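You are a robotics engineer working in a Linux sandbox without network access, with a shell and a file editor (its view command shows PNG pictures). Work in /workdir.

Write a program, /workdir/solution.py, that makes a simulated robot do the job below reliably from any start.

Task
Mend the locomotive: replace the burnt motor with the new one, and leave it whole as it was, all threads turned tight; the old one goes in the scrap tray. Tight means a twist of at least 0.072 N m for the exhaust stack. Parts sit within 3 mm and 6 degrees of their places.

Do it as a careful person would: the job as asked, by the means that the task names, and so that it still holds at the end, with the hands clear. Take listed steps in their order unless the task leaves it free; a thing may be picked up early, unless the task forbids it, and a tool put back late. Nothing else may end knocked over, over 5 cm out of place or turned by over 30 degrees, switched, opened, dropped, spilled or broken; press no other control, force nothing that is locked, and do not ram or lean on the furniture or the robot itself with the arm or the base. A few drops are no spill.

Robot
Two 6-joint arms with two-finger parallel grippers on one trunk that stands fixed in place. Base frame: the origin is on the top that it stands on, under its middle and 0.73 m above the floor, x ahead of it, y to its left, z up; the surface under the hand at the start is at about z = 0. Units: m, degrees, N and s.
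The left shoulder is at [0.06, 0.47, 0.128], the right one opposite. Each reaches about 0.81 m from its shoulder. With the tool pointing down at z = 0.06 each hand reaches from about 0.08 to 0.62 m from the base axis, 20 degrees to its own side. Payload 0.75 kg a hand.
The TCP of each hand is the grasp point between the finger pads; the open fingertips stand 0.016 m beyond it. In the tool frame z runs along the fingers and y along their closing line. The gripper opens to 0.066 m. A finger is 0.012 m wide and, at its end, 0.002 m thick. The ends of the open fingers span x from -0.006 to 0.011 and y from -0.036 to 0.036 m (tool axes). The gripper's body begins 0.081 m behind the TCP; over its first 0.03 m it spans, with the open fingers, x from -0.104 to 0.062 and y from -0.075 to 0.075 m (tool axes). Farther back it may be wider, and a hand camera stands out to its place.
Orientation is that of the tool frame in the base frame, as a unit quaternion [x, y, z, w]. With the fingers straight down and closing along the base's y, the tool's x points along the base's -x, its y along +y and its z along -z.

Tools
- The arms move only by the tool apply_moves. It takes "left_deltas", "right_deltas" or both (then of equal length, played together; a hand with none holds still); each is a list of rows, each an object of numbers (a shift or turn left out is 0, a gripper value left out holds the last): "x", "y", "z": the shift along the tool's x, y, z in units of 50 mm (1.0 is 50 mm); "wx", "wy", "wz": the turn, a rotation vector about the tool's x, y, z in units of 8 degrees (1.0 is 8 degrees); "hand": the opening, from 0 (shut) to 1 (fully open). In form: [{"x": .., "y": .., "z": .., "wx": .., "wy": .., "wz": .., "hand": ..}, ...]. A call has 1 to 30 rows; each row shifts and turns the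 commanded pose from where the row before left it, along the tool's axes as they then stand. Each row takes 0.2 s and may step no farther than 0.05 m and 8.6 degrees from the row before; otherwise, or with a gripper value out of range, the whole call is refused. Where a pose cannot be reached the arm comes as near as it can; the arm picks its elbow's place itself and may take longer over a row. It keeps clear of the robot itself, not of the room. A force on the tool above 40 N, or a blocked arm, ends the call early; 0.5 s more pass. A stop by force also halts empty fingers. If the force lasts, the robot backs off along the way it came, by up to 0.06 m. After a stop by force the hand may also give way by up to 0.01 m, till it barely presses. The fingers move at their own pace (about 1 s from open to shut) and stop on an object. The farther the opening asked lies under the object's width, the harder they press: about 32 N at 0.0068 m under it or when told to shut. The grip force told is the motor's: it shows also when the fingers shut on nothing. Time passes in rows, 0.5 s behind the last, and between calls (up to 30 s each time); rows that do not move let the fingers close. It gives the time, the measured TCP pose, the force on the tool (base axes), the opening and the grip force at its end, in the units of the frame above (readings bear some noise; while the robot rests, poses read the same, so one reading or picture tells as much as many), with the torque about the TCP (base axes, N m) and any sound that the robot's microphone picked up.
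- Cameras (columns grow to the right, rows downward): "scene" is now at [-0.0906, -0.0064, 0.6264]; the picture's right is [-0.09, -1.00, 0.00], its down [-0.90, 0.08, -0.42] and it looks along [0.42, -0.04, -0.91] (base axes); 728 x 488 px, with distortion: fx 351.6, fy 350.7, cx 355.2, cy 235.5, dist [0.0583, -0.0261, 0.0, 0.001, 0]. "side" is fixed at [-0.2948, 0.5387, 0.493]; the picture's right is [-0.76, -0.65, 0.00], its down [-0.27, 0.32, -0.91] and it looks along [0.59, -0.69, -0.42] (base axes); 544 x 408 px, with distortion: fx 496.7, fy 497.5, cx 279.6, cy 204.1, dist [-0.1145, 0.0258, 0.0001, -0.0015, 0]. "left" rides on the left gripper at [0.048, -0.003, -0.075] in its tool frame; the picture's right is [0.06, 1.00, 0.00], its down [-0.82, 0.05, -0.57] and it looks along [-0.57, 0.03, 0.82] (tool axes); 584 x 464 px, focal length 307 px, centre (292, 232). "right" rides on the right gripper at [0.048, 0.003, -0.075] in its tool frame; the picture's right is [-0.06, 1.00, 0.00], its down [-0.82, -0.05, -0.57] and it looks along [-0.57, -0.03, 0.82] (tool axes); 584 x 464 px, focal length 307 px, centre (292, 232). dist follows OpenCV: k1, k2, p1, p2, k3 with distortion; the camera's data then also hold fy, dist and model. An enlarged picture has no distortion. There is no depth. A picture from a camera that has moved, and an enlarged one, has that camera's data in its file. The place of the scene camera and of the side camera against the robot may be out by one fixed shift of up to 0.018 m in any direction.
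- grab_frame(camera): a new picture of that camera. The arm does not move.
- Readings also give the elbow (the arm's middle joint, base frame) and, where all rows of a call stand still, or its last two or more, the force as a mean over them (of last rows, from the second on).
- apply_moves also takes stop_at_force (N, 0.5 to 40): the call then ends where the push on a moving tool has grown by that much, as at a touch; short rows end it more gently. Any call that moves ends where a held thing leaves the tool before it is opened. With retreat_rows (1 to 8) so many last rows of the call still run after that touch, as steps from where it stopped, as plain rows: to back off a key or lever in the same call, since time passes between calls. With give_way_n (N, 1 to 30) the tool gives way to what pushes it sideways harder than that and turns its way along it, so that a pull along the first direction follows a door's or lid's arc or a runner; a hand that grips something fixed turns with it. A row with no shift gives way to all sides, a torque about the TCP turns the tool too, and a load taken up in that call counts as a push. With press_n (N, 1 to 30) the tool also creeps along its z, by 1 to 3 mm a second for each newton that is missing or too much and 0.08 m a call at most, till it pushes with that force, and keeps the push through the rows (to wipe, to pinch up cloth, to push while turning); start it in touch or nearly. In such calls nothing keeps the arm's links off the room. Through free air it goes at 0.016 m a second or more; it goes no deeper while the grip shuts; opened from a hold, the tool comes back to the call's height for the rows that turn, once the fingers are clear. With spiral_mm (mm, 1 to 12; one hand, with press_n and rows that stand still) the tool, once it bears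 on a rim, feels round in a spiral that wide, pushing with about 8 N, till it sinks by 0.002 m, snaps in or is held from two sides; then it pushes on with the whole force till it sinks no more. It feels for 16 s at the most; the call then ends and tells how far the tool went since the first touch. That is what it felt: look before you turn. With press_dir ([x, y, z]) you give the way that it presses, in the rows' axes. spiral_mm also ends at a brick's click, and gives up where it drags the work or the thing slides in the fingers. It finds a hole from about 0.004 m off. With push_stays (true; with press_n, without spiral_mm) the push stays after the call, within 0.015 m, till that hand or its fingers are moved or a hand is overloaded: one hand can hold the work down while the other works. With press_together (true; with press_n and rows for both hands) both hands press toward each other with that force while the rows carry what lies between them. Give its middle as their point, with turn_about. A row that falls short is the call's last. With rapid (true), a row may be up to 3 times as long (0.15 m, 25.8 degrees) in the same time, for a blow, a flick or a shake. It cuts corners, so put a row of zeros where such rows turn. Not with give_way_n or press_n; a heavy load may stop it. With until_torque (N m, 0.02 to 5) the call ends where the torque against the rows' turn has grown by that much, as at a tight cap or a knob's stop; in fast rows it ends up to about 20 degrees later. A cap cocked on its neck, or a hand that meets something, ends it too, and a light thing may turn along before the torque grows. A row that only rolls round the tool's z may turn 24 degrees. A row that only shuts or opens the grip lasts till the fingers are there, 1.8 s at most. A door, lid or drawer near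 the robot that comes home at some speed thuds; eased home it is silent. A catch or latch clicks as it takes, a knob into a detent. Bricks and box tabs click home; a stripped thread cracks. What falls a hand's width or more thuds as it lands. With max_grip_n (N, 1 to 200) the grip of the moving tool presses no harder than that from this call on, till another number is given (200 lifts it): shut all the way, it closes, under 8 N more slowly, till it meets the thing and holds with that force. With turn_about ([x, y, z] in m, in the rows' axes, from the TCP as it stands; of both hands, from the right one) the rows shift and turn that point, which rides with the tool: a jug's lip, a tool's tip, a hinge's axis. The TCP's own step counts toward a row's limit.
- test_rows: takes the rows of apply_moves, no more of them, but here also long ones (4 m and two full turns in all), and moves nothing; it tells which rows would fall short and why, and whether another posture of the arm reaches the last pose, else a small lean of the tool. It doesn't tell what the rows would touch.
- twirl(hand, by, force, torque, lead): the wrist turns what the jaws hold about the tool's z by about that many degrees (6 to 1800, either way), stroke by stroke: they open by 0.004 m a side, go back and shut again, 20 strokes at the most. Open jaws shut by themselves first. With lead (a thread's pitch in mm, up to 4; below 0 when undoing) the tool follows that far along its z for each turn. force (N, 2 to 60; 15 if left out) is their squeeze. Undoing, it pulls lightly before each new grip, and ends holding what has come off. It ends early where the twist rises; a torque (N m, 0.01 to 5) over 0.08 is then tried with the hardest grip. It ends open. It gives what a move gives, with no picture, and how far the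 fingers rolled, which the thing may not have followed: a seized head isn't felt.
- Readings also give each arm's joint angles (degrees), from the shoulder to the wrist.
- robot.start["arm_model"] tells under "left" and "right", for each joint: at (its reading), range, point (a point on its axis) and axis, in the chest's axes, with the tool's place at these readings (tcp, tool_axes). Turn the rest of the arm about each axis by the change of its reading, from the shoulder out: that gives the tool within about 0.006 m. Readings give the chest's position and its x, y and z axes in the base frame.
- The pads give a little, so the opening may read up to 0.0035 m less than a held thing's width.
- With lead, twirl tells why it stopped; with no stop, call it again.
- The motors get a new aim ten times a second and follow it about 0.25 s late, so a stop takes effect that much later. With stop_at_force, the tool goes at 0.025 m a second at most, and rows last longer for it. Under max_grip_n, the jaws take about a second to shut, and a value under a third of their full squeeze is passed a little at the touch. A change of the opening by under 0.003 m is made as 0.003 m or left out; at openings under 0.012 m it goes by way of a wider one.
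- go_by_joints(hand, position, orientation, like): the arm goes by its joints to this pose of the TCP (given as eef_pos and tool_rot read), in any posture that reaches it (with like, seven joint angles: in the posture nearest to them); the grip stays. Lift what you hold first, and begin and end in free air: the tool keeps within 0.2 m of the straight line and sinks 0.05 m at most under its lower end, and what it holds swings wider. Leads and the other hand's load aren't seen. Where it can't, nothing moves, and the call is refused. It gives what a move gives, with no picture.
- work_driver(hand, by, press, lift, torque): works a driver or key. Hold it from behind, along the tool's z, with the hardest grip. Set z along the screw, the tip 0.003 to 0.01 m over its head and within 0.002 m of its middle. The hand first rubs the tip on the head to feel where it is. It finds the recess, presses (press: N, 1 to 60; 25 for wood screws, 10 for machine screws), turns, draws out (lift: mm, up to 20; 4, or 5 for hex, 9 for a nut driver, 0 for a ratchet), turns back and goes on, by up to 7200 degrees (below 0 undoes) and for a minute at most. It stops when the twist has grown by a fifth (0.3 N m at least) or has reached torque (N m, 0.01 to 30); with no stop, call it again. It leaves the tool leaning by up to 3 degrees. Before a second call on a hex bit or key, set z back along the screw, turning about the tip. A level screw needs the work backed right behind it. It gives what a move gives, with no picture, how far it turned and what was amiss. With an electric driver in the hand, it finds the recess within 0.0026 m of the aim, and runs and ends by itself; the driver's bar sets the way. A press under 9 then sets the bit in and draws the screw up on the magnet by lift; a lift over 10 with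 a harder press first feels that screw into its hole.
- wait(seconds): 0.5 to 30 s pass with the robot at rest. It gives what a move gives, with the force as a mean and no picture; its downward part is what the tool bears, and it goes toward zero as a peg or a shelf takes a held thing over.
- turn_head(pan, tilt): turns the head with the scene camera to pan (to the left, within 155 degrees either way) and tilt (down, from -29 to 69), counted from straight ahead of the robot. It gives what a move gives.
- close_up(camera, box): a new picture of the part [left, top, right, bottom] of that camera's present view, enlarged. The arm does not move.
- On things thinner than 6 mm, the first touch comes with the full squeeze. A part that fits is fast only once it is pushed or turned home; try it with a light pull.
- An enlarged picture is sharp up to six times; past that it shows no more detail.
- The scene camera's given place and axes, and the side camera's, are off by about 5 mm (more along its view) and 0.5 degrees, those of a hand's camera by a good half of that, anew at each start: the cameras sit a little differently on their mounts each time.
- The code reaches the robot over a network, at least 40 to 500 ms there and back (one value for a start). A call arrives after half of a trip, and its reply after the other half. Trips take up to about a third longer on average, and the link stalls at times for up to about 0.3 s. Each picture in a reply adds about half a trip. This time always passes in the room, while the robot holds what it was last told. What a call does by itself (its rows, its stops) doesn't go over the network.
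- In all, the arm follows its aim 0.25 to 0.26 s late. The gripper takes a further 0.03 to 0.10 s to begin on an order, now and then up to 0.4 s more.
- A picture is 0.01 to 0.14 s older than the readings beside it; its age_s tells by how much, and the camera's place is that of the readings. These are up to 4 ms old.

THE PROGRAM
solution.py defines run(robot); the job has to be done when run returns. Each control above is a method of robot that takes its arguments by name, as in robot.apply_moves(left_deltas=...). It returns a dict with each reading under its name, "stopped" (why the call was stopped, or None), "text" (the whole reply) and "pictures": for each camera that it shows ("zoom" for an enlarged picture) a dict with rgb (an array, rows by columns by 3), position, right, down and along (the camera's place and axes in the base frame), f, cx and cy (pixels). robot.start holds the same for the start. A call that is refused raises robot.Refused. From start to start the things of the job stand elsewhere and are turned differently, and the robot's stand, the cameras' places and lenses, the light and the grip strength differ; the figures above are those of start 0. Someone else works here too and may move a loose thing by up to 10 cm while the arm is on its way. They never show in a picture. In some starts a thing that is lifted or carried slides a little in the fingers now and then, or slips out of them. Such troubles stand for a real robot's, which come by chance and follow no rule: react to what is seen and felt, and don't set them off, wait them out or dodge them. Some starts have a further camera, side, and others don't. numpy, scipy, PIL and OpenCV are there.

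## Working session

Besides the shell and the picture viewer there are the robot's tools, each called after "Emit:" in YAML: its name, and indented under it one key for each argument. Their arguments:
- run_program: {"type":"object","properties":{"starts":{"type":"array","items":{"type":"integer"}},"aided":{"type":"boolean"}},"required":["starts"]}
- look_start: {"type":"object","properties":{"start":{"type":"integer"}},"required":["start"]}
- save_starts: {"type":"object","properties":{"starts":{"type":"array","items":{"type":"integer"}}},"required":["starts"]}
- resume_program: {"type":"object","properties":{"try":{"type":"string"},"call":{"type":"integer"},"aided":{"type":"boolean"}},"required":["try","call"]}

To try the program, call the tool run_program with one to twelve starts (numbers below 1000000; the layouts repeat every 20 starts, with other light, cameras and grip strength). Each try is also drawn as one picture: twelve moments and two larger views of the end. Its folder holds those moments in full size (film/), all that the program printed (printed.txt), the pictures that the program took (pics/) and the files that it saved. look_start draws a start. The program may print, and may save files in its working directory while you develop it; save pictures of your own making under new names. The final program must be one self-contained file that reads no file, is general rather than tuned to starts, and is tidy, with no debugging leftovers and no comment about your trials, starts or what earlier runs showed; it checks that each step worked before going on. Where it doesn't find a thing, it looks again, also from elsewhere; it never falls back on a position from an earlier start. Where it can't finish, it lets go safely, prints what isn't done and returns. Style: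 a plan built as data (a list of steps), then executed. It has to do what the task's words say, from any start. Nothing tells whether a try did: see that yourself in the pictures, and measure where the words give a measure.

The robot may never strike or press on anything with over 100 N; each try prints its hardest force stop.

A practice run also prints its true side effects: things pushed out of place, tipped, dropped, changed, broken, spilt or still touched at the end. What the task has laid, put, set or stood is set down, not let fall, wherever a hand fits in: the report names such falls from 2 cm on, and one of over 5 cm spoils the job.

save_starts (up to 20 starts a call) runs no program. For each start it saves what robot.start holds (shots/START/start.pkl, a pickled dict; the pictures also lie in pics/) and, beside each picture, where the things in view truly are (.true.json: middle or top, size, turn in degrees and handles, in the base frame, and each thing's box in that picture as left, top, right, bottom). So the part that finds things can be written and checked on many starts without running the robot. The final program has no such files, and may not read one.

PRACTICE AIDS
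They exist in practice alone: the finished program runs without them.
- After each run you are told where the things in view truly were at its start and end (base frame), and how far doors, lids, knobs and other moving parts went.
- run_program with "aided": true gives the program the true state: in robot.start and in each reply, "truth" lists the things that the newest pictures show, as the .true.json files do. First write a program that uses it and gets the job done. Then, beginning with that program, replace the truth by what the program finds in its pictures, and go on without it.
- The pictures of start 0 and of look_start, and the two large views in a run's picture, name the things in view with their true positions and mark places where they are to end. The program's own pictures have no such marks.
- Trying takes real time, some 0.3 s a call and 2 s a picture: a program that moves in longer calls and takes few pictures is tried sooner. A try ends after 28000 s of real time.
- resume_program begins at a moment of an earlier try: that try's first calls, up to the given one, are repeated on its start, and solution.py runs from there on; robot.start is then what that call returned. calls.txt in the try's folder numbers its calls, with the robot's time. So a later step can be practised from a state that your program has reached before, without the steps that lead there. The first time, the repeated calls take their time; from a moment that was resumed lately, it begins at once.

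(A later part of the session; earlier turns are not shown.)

```bash
cd /workdir; sed -n 331,800p src/g_job.py; cat dev/hooks.py dev/mk.sh dev/r.py
```

```text
    def offer(self, rests_at=0.0):
        """Lowers the held part by sight till it rests that far over its seat."""
        arm, name = self.arm, self.held
        entry = PARTS[name].entry

        def at_height(height):
            return self.bench.seat(name) @ pose([0, 0, height]) @ inv(self.in_hand)

        def hover():
            return arm.true_tool(arm.nodded(arm.joints_for(at_height(entry - 1 * MM), arm.q), -4.5 * MM))

        def look():
            view = arm.view()
            self.check_hold(view)
            if not self.well_held():
                raise Trouble(f"the {name} has slid in the fingers")
            if not self.sight(LOCO, FINE, view):
                raise Trouble("the locomotive is not where it was")

        self.find(LOCO)
        if name == BONNET:
            self.travel(at_height(0.09) @ pose([0.003, 0, 0]))
            arm.settle(at_height(0.09) @ pose([0.003, 0, 0]), 1.5 * MM)
            arm.go(at_height(0.047) @ pose([0.003, 0, 0]), pace=0.006)
            look()
            arm.settle(at_height(0.036), 1 * MM, 0.04)
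        else:
            self.travel(at_height(0.03))
            look()
        for _ in range(3):
            arm.go(hover(), pace=0.005)
            look()
            arm.settle(hover(), 0.5 * MM, self.in_hand[2, 3])
            arm.lower(entry + 0.012)
            if self.over_seat() < rests_at + 2.2 * MM:
                return
        raise Trouble(f"the {name} does not go into its seat")

    def confirm(self, name, slack=0.0):
        """Sees whether the part sits where it belongs in the locomotive, or at most that much higher; tells how high."""
        self.bench.put(name, shifted(self.bench.seat(name), z=slack / 2))
        self.travel(self.vantage(LOCO), opening=FULL_OPENING)
        view = self.arm.view(carry(self.bench.at[LOCO], SHAPES[LOCO].corners))
        if not self.sight(LOCO, FINE, view):
            raise Trouble("the locomotive is not where it was")
        if not self.sight(name, spread(1.5, 2, 2, 2), view):
            raise Trouble(f"the {name} does not show at its place")
        rise = np.clip(self.bench.at[name][2, 3] - self.bench.seat(name)[2, 3], 0, slack)
        distance, angle = gap(shifted(self.bench.seat(name), z=rise), self.bench.at[name])
        if distance > 2.5 * MM or angle > 4:
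            raise Trouble(f"the {name} does not sit right")
        self.bench.fit(name)
        return rise

    def regrip(self, name, roll, rise):
        """Opens round a part that is so far up its thread, rolls the wrist to that angle and shuts again."""
        arm, seat = self.arm, self.bench.seat(name)
        arm.open(PARTS[name].opening)
        arm.roll(roll)
        arm.settle(seat @ pose([0, 0, rise], spin("z", heading(arm.tool) - heading(seat))) @ PARTS[name].grip, 1.2 * MM)
        self.grasp(name)

    # The steps

    def bring_near(self, name):
        worker = self.worker()
        if not self.held and self.choose(name, worker)[0] is not worker:
            self.pick(name, worker)
        if self.held:
            self.park(worker)

    def unscrew(self, name):
        if name in self.bench.fitted:
            self.use(self.worker())
            self.find(LOCO)
            self.reach_for(name, PARTS[name].grip)
            for stroke in range(12):
                self.regrip(name, SWING, min(stroke / 6, 1) * THREAD_LENGTH)
                self.arm.roll(-SWING)
                if stroke >= 6:
                    self.bench.put(name, self.arm.tool @ inv(PARTS[name].grip))
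                    self.hold(name, PARTS[name].grip)
                    if self.comes_off():
                        break
            else:
                raise Trouble(f"the {name} does not come off")
            self.lift()
        self.lay_aside(name)

    def lay_aside(self, name):
        if name in self.bench.fitted:
            self.pick(name, self.worker())
        if self.held:
            self.park(self.worker())

    def scrap(self, name):
        def berth():
            return level(self.bench.at[TRAY]) @ pose([0.007, 0, 0.004])

        arm = next((arm for arm in self.arms if arm.reaches(berth() @ PARTS[name].grip)), self.nearer_arm(TRAY))
        self.fetch(name, arm)
        self.find(TRAY)
        self.set_down(berth())
        self.find(name)
        if (abs((inv(berth()) @ self.bench.at[name])[:3, 3]) > [0.03, 0.025, 0.008]).any():
            raise Trouble(f"the {name} does not lie in the tray")

    def fit(self, name):
        self.fetch(name, self.worker())
        self.link.snapped = False
        self.offer()
        home = name != CLIP or self.arm.press(34)
        self.release()
        if not home:
            raise Trouble(f"the {name} does not snap home")
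        self.confirm(name)

    def screw_on(self, name):
        if name not in self.bench.fitted:
            self.fetch(name, self.worker())
            self.offer(THREAD_LENGTH)
            self.release()
        arm, idle = self.arm, [0.03]
        rise = self.confirm(name, THREAD_LENGTH)
        self.reach_for(name, shifted(PARTS[name].grip, z=rise))
        for stroke in range(12):
            self.regrip(name, -SWING, max(rise - stroke * STROKE_LEAD, 0))
            if not arm.roll(SWING - 25, step=11, until_torque=0.05):
                idle.append(arm["torque"][2])
            elif arm.wring(np.median(idle) + 0.1):
                break
        else:
            raise Trouble(f"the {name} does not come tight")
        arm.open(PARTS[name].opening)
        self.confirm(name)

    def stand_clear(self):
        for self.arm in self.arms[::-1]:
            self.withdraw()

    # When something goes wrong

    def recover(self):
        """Notes a part that is lost, and lets go of anything that is not being carried."""
        self.arm.call("wait", seconds=1)
        if self.held and self.arm.width < PARTS[self.held].width - 5 * MM:
            name = self.held
            self.lose_hold()
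            self.bench.at[name] = level(shifted(self.bench.at[name], z=-self.bench.at[name][2, 3]))
        if not self.held:
            self.arm.relax()
            self.arm.open(min(FULL_OPENING, self.arm.width + 0.014))

    def give_up(self):
        """Puts down what is held and takes the hands away, as far as that can be done."""
        for action in (self.recover, lambda: self.held and self.park(self.arm), self.stand_clear):
            try:
                action()
            except Trouble as trouble:
                print(f"While stopping, {trouble}.")


PLAN = [
    ("find the things", Job.survey),
    ("put the new motor within reach", Job.bring_near, NEW_MOTOR),
    ("unscrew the exhaust stack", Job.unscrew, STACK),
    ("lift off the bonnet", Job.lay_aside, BONNET),
    ("lift out the battery pack", Job.lay_aside, BATTERY),
    ("pull off the motor clip", Job.lay_aside, CLIP),
    ("put the burnt motor in the scrap tray", Job.scrap, OLD_MOTOR),
    ("fit the new motor", Job.fit, NEW_MOTOR),
    ("press the motor clip home", Job.fit, CLIP),
    ("fit the battery pack", Job.fit, BATTERY),
    ("fit the bonnet", Job.fit, BONNET),
    ("screw the exhaust stack on tight", Job.screw_on, STACK),
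    ("take the hands away", Job.stand_clear),
]
TRIES = 5


def attempt(job, title, step, *things):
    for tried in range(TRIES):
        try:
            if tried:
                job.recover()
            step(job, *things)
            return True
        except Trouble as trouble:
            print(f"Trying to {title}: {trouble}.")
    return False


def run(robot):
    job = Job(robot)
    for done, entry in enumerate(PLAN):
        if not attempt(job, *entry):
            job.give_up()
            print("Not done: " + "; ".join(title for title, *_ in PLAN[done:]) + ".")
            return
    print("The locomotive is mended.")


# ---- development hooks
import pickle, os, time, traceback, copy
np.set_printoptions(precision=2, suppress=True, linewidth=170)
DEV = dict(calls=0, n=0, pics=0, t0=time.time())
def pr(T): return np.round(np.r_[T[:3,3]*1000,Rotation.from_matrix(T[:3,:3]).as_euler('xyz',degrees=True)],1)
_print=print
def log(*a):
    if DEV.get('stdout'): _print(*a)
    else:
        with open('log.txt','a') as f: _print(f"[{DEV['calls']}]",*a,file=f)
_call=Link.call
def watch(things):
    for t in things:
        if 'centre' in t:
            was=DEV.setdefault('seen',{}).get(t['name']); DEV['seen'][t['name']]=t
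            if was and t['name'] in('diesel locomotive','scrap tray','motor rest','locomotive leaflet') and (norm(np.subtract(was['centre'],t['centre']))>0.003 or abs(wrap(was['yaw']-t['yaw']))>2): log('MOVED',t['name'],was['centre'],was['yaw'],'->',t['centre'],t['yaw'],t['tilt'])
def _call2(self,name,**k):
    DEV['calls']+=1
    r=_call(self,name,**k)
    if name in('grab_frame','close_up'): DEV['pics']+=1
    if r.get('truth'): DEV['truth']=r['truth']; watch(r['truth'])
    if r.get('stopped'): log('STOPPED',name,r['stopped'])
    job=DEV.get('job')
    if job and 'left_eef_pos' in r:
        a=job.arm; sd=a.side; rows=k.get(sd+'_deltas',[])
        with open('trace.txt','a') as f: _print(DEV['calls'],name[:5],len(rows),sd[0],r['time_s'],(np.array(r[sd+'_eef_pos'])*1000).round(1),'F',r[sd+'_ft_force'],'T',r[sd+'_torque'],'w',r[sd+'_gripper_width'],r[sd+'_grip_force'],'q',np.array(r[sd+'_joint angles'])[JOINTS],'aim',np.degrees(a.aim).round(1),job.held or '',tstr(job.held) if job.held else '',file=f)
    extra=[l for l in r['text'].split('\n') if not l.startswith(('left_','right_','time_s','chest','head pan','left joints','right joints','taken','mean force')) and 'times; it has' not in l and l.strip()]
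    if extra: log('TEXT',name,extra)
    return r
Link.call=_call2
def truth(name):
    for t in DEV.get('truth',[]):
        if t['name'].endswith(name) and 'centre' in t: return t
def tstr(name):
    t=truth(name)
    return '' if t is None else f"T{np.round(np.array(t['centre'])*1000).astype(int)}y{t['yaw']:.0f}t{t['tilt']}"
def overlay(v,items,z=1.5):
    im=cv2.resize(v.rgb[:,:,::-1],None,fx=z,fy=z,interpolation=cv2.INTER_CUBIC)
    for k,(m,T) in enumerate(items):
        P,_,_=v.outline(m,T,2.0); uv=(v.project(carry(T,P))+0.5)*z-0.5
        col=[(255,0,255),(255,255,0),(0,255,0),(0,0,255)][k%4]
        for a in np.round(uv).astype(int): im[a[1],a[0]]=col
    return im
def dump(v,name,**k):
    pickle.dump(dict(jpg=cv2.imencode('.jpg',v.rgb,[1,98,cv2.IMWRITE_JPEG_SAMPLING_FACTOR,cv2.IMWRITE_JPEG_SAMPLING_FACTOR_444])[1],f=v.f,centre=v.centre,camera=v.camera,screens2=[((s.solids,s.lines),T,m) for s,T,m in v.screens],**k),open(name+'.pkl','wb'))
def mkshape(d):
    s=Shape.__new__(Shape); s.__dict__.update(d); return s
def undump(f):
    d=pickle.load(open(f,'rb')); rgb=d['rgb'] if 'rgb' in d else cv2.imdecode(d['jpg'],1)
    v=View(dict(rgb=rgb,f=d['f'],cx=d['centre'][0]+0.5,cy=d['centre'][1]+0.5),d['camera'])
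    v.screens=[(mkshape(s),T,m) for s,T,m in d['screens']] if 'screens' in d else [(Shape(*s),T,m) for s,T,m in d['screens2']]; v.d=d
    return v
def sname(shape):
    return next((k for k,s in SHAPES.items() if s is shape),LOCO if shape.solids else 'fingers')
def logged(kind):
    f0=getattr(View,kind)
    def f(self,shape,guess,unsure,*a,**k):
        q=DEV.get('quiet'); DEV['quiet']=True; t=time.process_time()
        try: r=f0(self,shape,guess,unsure,*a,**k)
        finally: DEV['quiet']=q
        if not q:
            DEV['n']+=1; name=f"L{DEV['n']:03d}"; d=pr(inv(guess)@r.pose) if kind=='locate' else pr(r.pose); nm=sname(shape)
            log(f"   {name} {kind[0]} {nm.split()[-1][:7]} s={r.score:.2f} c={r.colour:.2f} v={r.seen:.2f} {'' if convincing(r) else 'BAD '}d={d} {tstr(nm)}")
            dump(self,name,shape=(shape.solids,shape.lines),guess=guess,unsure=unsure,fit=tuple(r),name_=nm,truth=DEV.get('truth'))
        return r
    setattr(View,kind,f)
logged('locate'); logged('sweep')
def show(a,tag=''):
    log(tag,'t',a.link.reading['time_s'],pr(a.tool@pose(turn=np.diag([-1.,1,-1]))),'F',a['ft_force'],'Tq',a['torque'],'w',a.width,a['grip_force'],'q6',a['joint angles'][6])
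def around(cls,name,after=None,before=None):
    f0=getattr(cls,name)
    def f(self,*a,**k):
        n=DEV['calls']
        if before: before(self,*a,**k)
        r=f0(self,*a,**k)
        if after: after(self,r,DEV['calls']-n,*a,**k)
        return r
    setattr(cls,name,f)
around(Arm,'settle',lambda s,r,n,T,*a:log('   settle',n,pr(inv(T)@s.tool)))
around(Arm,'shut',lambda s,r,n,*a:log('   shut',s.width,s['grip_force']))
around(Arm,'calibrate',lambda s,r,n,*a:log('   calib',round(r[1],2),pr(r[0]),np.degrees(s.bias).round(1),pr(s.mount)))
_bear=Arm.bear_down
def _bear2(self,*a,**k):
    r=_bear(self,*a,**k)
    DEV.setdefault('trace',[]).append(f"{self.tool[2,3]*1000:.1f}/{r[1]:.0f}")
    return r
Arm.bear_down=_bear2
for _n in ('lower','press'):
    around(Arm,_n,lambda s,r,n,*a,_n=_n:log('   '+_n,r,' '.join(DEV.pop('trace',[]))))
_follow=Arm.follow
def _follow2(self,path,*a,**k):
    r=_follow(self,path,*a,**k)
    if DEV.get('fol'): log('      follow want',np.degrees(path[-1]-path[0]),'short',np.degrees(path[-1]-self.q),'lag',np.degrees(self.lag[:,:3]).ravel())
    return r
Arm.follow=_follow2
for _n in ('find','search','reach_for','lift','offer','confirm','release','recover'):
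    around(Job,_n,None,lambda s,*a,_n=_n,**k:log(' ',_n,s.arm.side,*[x for x in a if isinstance(x,str)]))
around(Job,'free_spot',lambda s,r,n,*a:log('  spot',pr(r)))
def after_recover(s,r,n):
    if DEV.get('truth') is not None and not s.held:
        s.link.picture('scene'); log('   TRUTH',*[f"{k.split()[-1]}{tstr(k)}" for k in list(PARTS)+[LOCO]])
around(Job,'recover',after_recover)
def save_state(job,k):
    arms=[{n:v for n,v in vars(a).items() if n!='link'} for a in job.arms]
    rest={n:v for n,v in vars(job).items() if n not in('link','arms','arm','bench')}
    pickle.dump(dict(calls=DEV['calls'],arms=arms,arm=job.arms.index(job.arm),bench=vars(job.bench),rest=rest,start={k:v for k,v in job.link.robot.start.items()} if k==0 else None),open(f'S{k}.pkl','wb'))
def load_state(robot,folder,k,origin=None):
    st=pickle.load(open(f'/workdir/runs/{origin or folder}/S0.pkl','rb'))['start']; d=pickle.load(open(f'/workdir/runs/{folder}/S{k}.pkl','rb'))
    class R:
        start=st; Refused=robot.Refused
        def __getattr__(s,n): return getattr(robot,n)
    job=Job(R()); job.link.reading=robot.start; save_state(job,0)
    for a,v in zip(job.arms,d['arms']): vars(a).update(v)
    job.arm=job.arms[d['arm']]; vars(job.bench).update(d['bench']); vars(job).update(d['rest']); DEV['calls']=d['calls']
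    job.arm.call('wait',seconds=0.5)
    return job
def print(*a,**k):
    if DEV.get('inrun'): log('PRINT',*a)
    _print(*a,**k)
around(Arm,'roll',lambda s,r,n,to,**k:log('   roll',round(to),r,'q6',s['joint angles'][6],'Tq',s['torque'][2],'Fz',s['ft_force'][2],(s.tool[:3,3]*1000).round(1),tstr(STACK)))
around(Job,'over_seat',lambda s,r,n:log('   over_seat',round(r*1000,1),pr(inv(s.bench.seat(s.held))@s.arm.tool@s.in_hand)))
around(Job,'well_held',lambda s,r,n:r or log('   NOT well held',pr(s.in_hand@PARTS[s.held].grip)))
def run(robot):
    DEV['inrun']=True
    first=DEV.get('resume',(0,0))[1]
    job=load_state(robot,*DEV['resume']) if first else Job(robot)
    DEV['job']=job
    try:
        for k,entry in enumerate(PLAN):
            if k<first: continue
            save_state(job,k); log('=== STEP',k,entry[0],'sim',job.link.reading['time_s'],'real',round(time.time()-DEV['t0']),'pics',DEV['pics'])
            if not attempt(job,*entry):
                print('GAVE UP at',entry[0]); break
            if k==DEV.get('last'): save_state(job,k+1); break
        else: print('DONE')
    except Exception:
        log(traceback.format_exc()); print(traceback.format_exc()[-200:])
    log('END sim',job.link.reading['time_s'],'real',round(time.time()-DEV['t0']),'pics',DEV['pics'])
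#!/bin/bash
cd /workdir; cat src/*.py dev/hooks.py "$@" > solution.py; python3 -m py_compile solution.py
DEV['resume']=('027_start12',11)
```

View /workdir/start0/pics/000_scene.png

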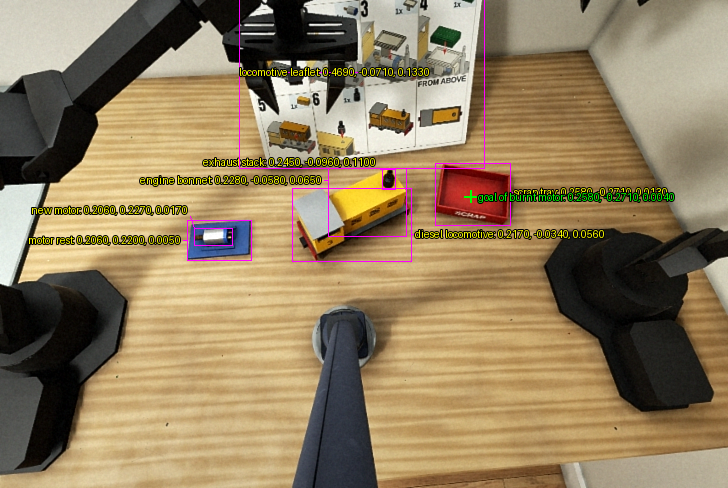

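```bash
cd /workdir; ls runs | tail -20; ls runs/033_start2 | head -30; ls runs/033_start2/film; cat runs/033_start2/printed.txt; grep -n "STOPPED\|PRINT\|TRUTH" runs/033_start{2,7,8}/log.txt runs/029_start0/log.txt | grep -v torque | cut -c1-330
```

```text
027_start12
028_start12
029_start0
029_start3
029_start4
030_start0
031_start0
032_start3
033_start1
033_start10
033_start11
033_start13
033_start14
033_start15
033_start2
033_start5
033_start6
033_start7
033_start8
033_start9
L001.pkl
L002.pkl
L003.pkl
L004.pkl
L005.pkl
L006.pkl
L007.pkl
L008.pkl
L009.pkl
L010.pkl
L011.pkl
L012.pkl
L013.pkl
L014.pkl
L015.pkl
L016.pkl
L017.pkl
L018.pkl
L019.pkl
L020.pkl
L021.pkl
L022.pkl
L023.pkl
L024.pkl
L025.pkl
L026.pkl
L027.pkl
L028.pkl
L029.pkl
L030.pkl
00_0s.png
01_24s.png
02_48s.png
03_72s.png
04_101s.png
05_127s.png
06_161s.png
07_203s.png
08_256s.png
09_321s.png
10_391s.png
11_402s.png
Trying to put the burnt motor in the scrap tray: the right hand was stopped: stopped in row 8 (right hand): the held thing left the tool; the commanded pose is now the measured one.
Trying to put the burnt motor in the scrap tray: neither hand can get at the burnt motor.
Trying to put the burnt motor in the scrap tray: neither hand can get at the burnt motor.
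Trying to put the burnt motor in the scrap tray: neither hand can get at the burnt motor.
Trying to put the burnt motor in the scrap tray: neither hand can get at the burnt motor.
GAVE UP at put the burnt motor in the scrap tray
runs/033_start2/log.txt:140:[192] STOPPED apply_moves stopped in row 8 (right hand): the held thing left the tool; the commanded pose is now the measured one
runs/033_start2/log.txt:142:[192] PRINT Trying to put the burnt motor in the scrap tray: the right hand was stopped: stopped in row 8 (right hand): the held thing left the tool; the commanded pose is now the measured one.
runs/033_start2/log.txt:144:[196]    TRUTH stackT[  32 -125   18]y-136t0 bonnetT[   8 -188   27]y-59t0 pack clipT[ 276 -373   15]y-59t0 motorT[  53 -143   14]y78t36 motorT[ 71 109  11]y-90t0 locomotiveT[182 -68  56]y-71t0
runs/033_start2/log.txt:145:[196] PRINT Trying to put the burnt motor in the scrap tray: neither hand can get at the burnt motor.
runs/033_start2/log.txt:147:[200]    TRUTH stackT[  32 -125   18]y-136t0 bonnetT[   8 -188   27]y-59t0 pack clipT[ 276 -373   15]y-59t0 motorT[  53 -143   14]y78t36 motorT[ 71 109  11]y-90t0 locomotiveT[182 -68  56]y-71t0
runs/033_start2/log.txt:148:[200] PRINT Trying to put the burnt motor in the scrap tray: neither hand can get at the burnt motor.
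runs/033_start2/log.txt:150:[204]    TRUTH stackT[  32 -125   18]y-136t0 bonnetT[   8 -188   27]y-59t0 packT[ 274 -239    8]y0t0 clipT[ 276 -373   15]y-59t0 motorT[  53 -143   14]y78t36 motorT[ 71 109  11]y-90t0 locomotiveT[182 -68  56]y-71t0
runs/033_start2/log.txt:151:[204] PRINT Trying to put the burnt motor in the scrap tray: neither hand can get at the burnt motor.
runs/033_start2/log.txt:153:[208]    TRUTH stackT[  32 -125   18]y-136t0 bonnetT[   8 -188   27]y-59t0 packT[ 274 -239    8]y0t0 clipT[ 276 -373   15]y-59t0 motorT[  53 -143   14]y78t36 motorT[ 71 109  11]y-90t0 locomotiveT[182 -68  56]y-71t0
runs/033_start2/log.txt:154:[208] PRINT Trying to put the burnt motor in the scrap tray: neither hand can get at the burnt motor.
runs/033_start2/log.txt:155:[208] PRINT GAVE UP at put the burnt motor in the scrap tray
runs/033_start7/log.txt:107:[145] STOPPED apply_moves stopped in row 6 (right hand): the held thing left the tool; the commanded pose is now the measured one
runs/033_start7/log.txt:109:[145] PRINT Trying to lift out the battery pack: the right hand was stopped: stopped in row 6 (right hand): the held thing left the tool; the commanded pose is now the measured one.
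runs/033_start7/log.txt:111:[149]    TRUTH stackT[ 134 -218   18]y-165t0 bonnetT[ 299 -169   27]y-120t0 packT[210 -76  72]y-120t0 clipT[211 -76  53]y-120t0 motor motorT[108  59  11]y-121t0 locomotiveT[222 -57  56]y-120t0
runs/033_start7/log.txt:126:[160] PRINT Trying to pull off the motor clip: the motor clip does not show in the fingers.
runs/033_start7/log.txt:178:[230] PRINT Trying to press the motor clip home: the motor clip is not where it was.
runs/033_start7/log.txt:180:[234]    TRUTH stackT[ 134 -218   18]y-165t0 bonnetT[ 299 -169   27]y-120t0 packT[  60 -142   34]y-121t0 clipT[  60 -142   15]y-120t0 motorT[ 253 -354   15]y-89t0 motorT[214 -70  49]y-119t0 locomotiveT[222 -57  56]y-120t0
runs/033_start7/log.txt:185:[238] PRINT Trying to press the motor clip home: the motor clip is not where it was.
runs/033_start7/log.txt:187:[242]    TRUTH stackT[ 134 -218   18]y-165t0 bonnetT[ 299 -169   27]y-120t0 packT[  60 -142   34]y-121t0 clipT[  60 -142   15]y-120t0 motorT[ 253 -354   15]y-89t0 motorT[214 -70  49]y-119t0 locomotiveT[222 -57  56]y-120t0
runs/033_start7/log.txt:192:[246] PRINT Trying to press the motor clip home: the motor clip is not where it was.
runs/033_start7/log.txt:194:[250]    TRUTH stackT[ 134 -218   18]y-165t0 bonnetT[ 299 -169   27]y-120t0 packT[  60 -142   34]y-121t0 clipT[  60 -142   15]y-120t0 motor motorT[214 -70  49]y-119t0 locomotiveT[222 -57  56]y-120t0
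runs/033_start7/log.txt:199:[254] PRINT Trying to press the motor clip home: the motor clip is not where it was.
runs/033_start7/log.txt:201:[258]    TRUTH stackT[ 134 -218   18]y-165t0 bonnetT[ 299 -169   27]y-120t0 packT[  60 -142   34]y-121t0 clipT[  60 -142   15]y-120t0 motorT[ 253 -354   15]y-89t0 motorT[214 -70  49]y-119t0 locomotiveT[222 -57  56]y-120t0
runs/033_start7/log.txt:206:[262] PRINT Trying to press the motor clip home: the motor clip is not where it was.
runs/033_start7/log.txt:207:[262] PRINT GAVE UP at press the motor clip home
runs/033_start8/log.txt:148:[210] PRINT Trying to fit the new motor: the new motor has moved out of the right hand's reach.
runs/033_start8/log.txt:150:[214]    TRUTH stackT[ 253 -162   18]y-77t0 bonnetT[ 135 -158   27]y-1t0 packT[ 312 -205    8]y-31t0 clipT[  88 -265   15]y58t0 motorT[ 206 -334   15]y-84t0 motorT[ 92 124  11]y-59t0 locomotiveT[210 -10  56]y-11t0
runs/033_start8/log.txt:196:[297] PRINT Trying to fit the new motor: the new motor does not go into its seat.
runs/033_start8/log.txt:222:[340] PRINT Trying to fit the new motor: the new motor does not go into its seat.
runs/033_start8/log.txt:269:[410] PRINT Trying to press the motor clip home: the motor clip has slid in the fingers.
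runs/033_start8/log.txt:340:[504] STOPPED apply_moves stopped in row 10 (right hand): the held thing left the tool; the commanded pose is now the measured one
runs/033_start8/log.txt:342:[504] PRINT Trying to fit the bonnet: the right hand was stopped: stopped in row 10 (right hand): the held thing left the tool; the commanded pose is now the measured one.
runs/033_start8/log.txt:344:[508]    TRUTH stackT[ 254 -164   18]y-77t0 bonnetT[199 -99  27]y-19t0 packT[231 -20  72]y-14t0 clipT[231 -21  53]y-13t0 motorT[ 206 -334   15]y-84t0 motorT[225 -18  49]y-13t0 locomotiveT[210 -15  56]y-14t0
runs/033_start8/log.txt:348:[512] PRINT Trying to fit the bonnet: neither hand can get at the engine bonnet.
runs/033_start8/log.txt:350:[516]    TRUTH stackT[ 254 -164   18]y-77t0 bonnetT[199 -99  27]y-19t0 packT[231 -20  72]y-14t0 clipT[231 -21  53]y-13t0 motorT[ 206 -334   15]y-84t0 motorT[225 -18  49]y-13t0 locomotiveT[210 -15  56]y-14t0
runs/033_start8/log.txt:351:[516] PRINT Trying to fit the bonnet: neither hand can get at the engine bonnet.
runs/033_start8/log.txt:353:[520]    TRUTH stackT[ 254 -164   18]y-77t0 bonnetT[199 -99  27]y-19t0 packT[231 -20  72]y-14t0 clipT[231 -21  53]y-13t0 motorT[ 206 -334   15]y-84t0 motorT[225 -18  49]y-13t0 locomotiveT[210 -15  56]y-14t0
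runs/033_start8/log.txt:354:[520] PRINT Trying to fit the bonnet: neither hand can get at the engine bonnet.
runs/033_start8/log.txt:356:[524]    TRUTH stackT[ 254 -164   18]y-77t0 bonnetT[199 -99  27]y-19t0 packT[231 -20  72]y-14t0 clipT[231 -21  53]y-13t0 motorT[ 206 -334   15]y-84t0 motorT[225 -18  49]y-13t0 locomotiveT[210 -15  56]y-14t0
runs/033_start8/log.txt:357:[524] PRINT Trying to fit the bonnet: neither hand can get at the engine bonnet.
runs/033_start8/log.txt:358:[524] PRINT GAVE UP at fit the bonnet
runs/029_start0/log.txt:151:[219] PRINT Trying to fit the new motor: the new motor has moved out of the right hand's reach.
runs/029_start0/log.txt:185:[282] PRINT Trying to fit the new motor: the right hand does not get to its place.
runs/029_start0/log.txt:189:[284] STOPPED apply_moves stopped in row 8 (right hand): the held thing left the tool; the commanded pose is now the measured one
runs/029_start0/log.txt:191:[284] PRINT Trying to fit the new motor: the right hand was stopped: stopped in row 8 (right hand): the held thing left the tool; the commanded pose is now the measured one.
runs/029_start0/log.txt:193:[287] PRINT Trying to fit the new motor: neither hand can get at the new motor.
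runs/029_start0/log.txt:195:[290] PRINT Trying to fit the new motor: neither hand can get at the new motor.
runs/029_start0/log.txt:196:[290] PRINT GAVE UP at fit the new motor
```

View /workdir/runs/033_start2/film/11_402s.png

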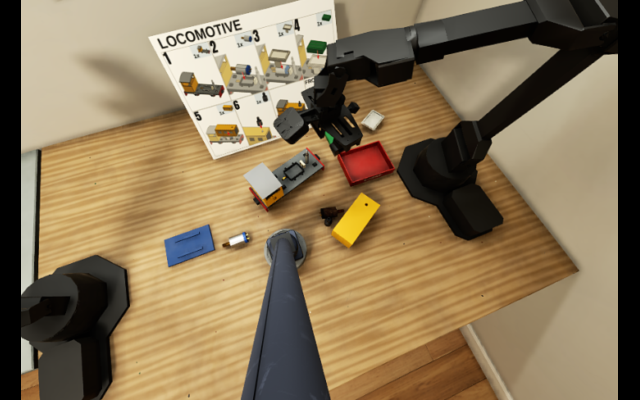

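```bash
cd /workdir; ls runs/033_start8 | grep -v "^L\|^S"; ls runs/033_start8/film; grep -n "^19[0-3] " runs/033_start2/trace.txt | cut -c1-330; grep -n "^14[2-6] " runs/033_start7/trace.txt | cut -c1-330;  grep -n "^50[0-5] " runs/033_start8/trace.txt | cut -c1-330; grep -n "^28[0-5] " runs/029_start0/trace.txt | cut -c1-330
```

```text
calls.txt
film
film.png
log.txt
pics
printed.txt
solution.py
trace.txt
00_0s.png
01_34s.png
02_85s.png
03_135s.png
04_194s.png
05_311s.png
06_429s.png
07_627s.png
08_734s.png
09_864s.png
10_1012s.png
11_1020s.png
155:190 apply 8 r 382.8 [194.2 -96.4  85. ] F [1.1, 1.6, -1.5] T [-0.14, 0.1, -0.06] w 0.027 19.0 q [ 69.3  15.3  97.8   1.9  71.4 -44.2] aim [ 69.3  13.8  98.1   2.4  71.5 -44.5] burnt motor T[187 -81  71]y-72t1
156:192 apply 16 r 387.1 [ 178.6 -182.   155. ] F [1.0, 1.1, 0.2] T [-0.08, 0.04, -0.04] w 0.0 25.3 q [ 66.4  -4.9 109.9   1.9  78.5 -40.2] aim [ 51.8 -36.  134.6   2.6  83.7 -42.6] burnt motor T[  53 -143   14]y78t36
157:193 wait 0 r 388.9 [ 178.6 -182.   155. ] F [0.5, 1.1, 1.1] T [-0.09, 0.05, 0.0] w 0.0 25.9 q [ 66.4  -4.9 109.9   1.9  78.5 -40.2] aim [ 66.4  -4.8 109.8   1.9  78.6 -40.3] burnt motor T[  53 -143   14]y78t36
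114:142 apply 11 r 320.3 [205.8 -63.1  88.8] F [-1.3, -3.5, -1.4] T [-0.1, -0.02, 0.0] w 0.0481 0.1 q [70.1 16.4 95.2  0.5 65.1  9.7] aim [69.8 15.5 95.4  1.3 64.9  9.3]  
115:143 apply 2 r 322.4 [205.9 -62.7  89.1] F [-0.9, -2.9, 0.2] T [-0.04, -0.04, 0.02] w 0.0311 18.0 q [70.1 16.4 95.2  0.5 65.   9.7] aim [69.8 15.5 95.4  1.3 64.9  9.3]  
116:144 apply 8 r 324.8 [205.4 -63.1  97.8] F [1.4, 4.1, 0.0] T [-0.21, 0.0, -0.02] w 0.0311 17.5 q [70.1 15.8 94.3  0.6 66.7  9.7] aim [69.8 14.7 94.3  1.3 66.7  9.3] battery pack T[210 -76  81]y-120t0
117:145 apply 8 r 327.2 [204.9 -62.4 116.6] F [-1.5, -2.6, -1.5] T [0.22, -0.08, 0.0] w 0.0 0.0 q [70.2 14.8 92.1  0.6 69.9  9.9] aim [69.9 13.6 92.2  1.3 70.   9.4] battery pack T[210 -76  72]y-120t0
118:146 wait 0 r 329.1 [204.9 -62.4 116.7] F [-1.0, -2.6, -0.1] T [0.19, -0.08, 0.02] w 0.0 24.3 q [70.2 14.8 92.1  0.6 70.   9.9] aim [70.1 14.8 92.1  0.7 69.9  9.8] battery pack T[210 -76  72]y-120t0
417:500 apply 2 r 989.0 [ 132.7 -151.8   43.8] F [0.7, 2.4, -0.1] T [-0.23, 0.12, -0.05] w 0.0554 21.5 q [  78.3    4.5  122.2   -2.5   52.5 -105.9] aim [  78.9    3.7  121.9   -2.2   52.8 -105.5]  
418:501 apply 8 r 991.3 [ 133.5 -150.7   57.3] F [0.8, 2.1, -0.3] T [-0.2, 0.1, -0.02] w 0.0554 21.6 q [  78.3    2.9  121.1   -2.6   54.8 -105.9] aim [  78.8    2.3  121.1   -2.2   55.  -105.6] engine bonnet T[ 135 -157   40]y-1t0
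419:502 apply 8 r 993.6 [ 134.3 -151.    79.2] F [-0.2, 1.3, -1.3] T [-0.12, 0.08, -0.01] w 0.0554 22.1 q [  78.3    0.5  119.2   -2.8   58.9 -105.9] aim [  78.9   -0.1  119.    -2.4   59.1 -105.5] engine bonnet T[ 136 -157   62]y-1t1
420:504 apply 10 r 998.0 [ 214.9 -114.8  178.7] F [-0.2, -1.6, -2.2] T [0.12, -0.07, 0.01] w 0.0157 0.1 q [  67.7    5.7   92.5   -2.4   81.4 -104.6] aim [  68.1    4.8   92.2   -2.4   81.6 -104. ] engine bonnet T[199 -99  27]y-19t0
421:505 wait 0 r 999.7 [ 215.  -114.7  178.8] F [-1.2, -1.7, -0.8] T [0.15, -0.07, 0.02] w 0.0 14.3 q [  67.6    5.7   92.4   -2.4   81.4 -104.6] aim [  67.7    5.6   92.5   -2.5   81.4 -104.7] engine bonnet T[199 -99  27]y-19t0grep: runs/029_start0/trace.txt: No such file or directory
```

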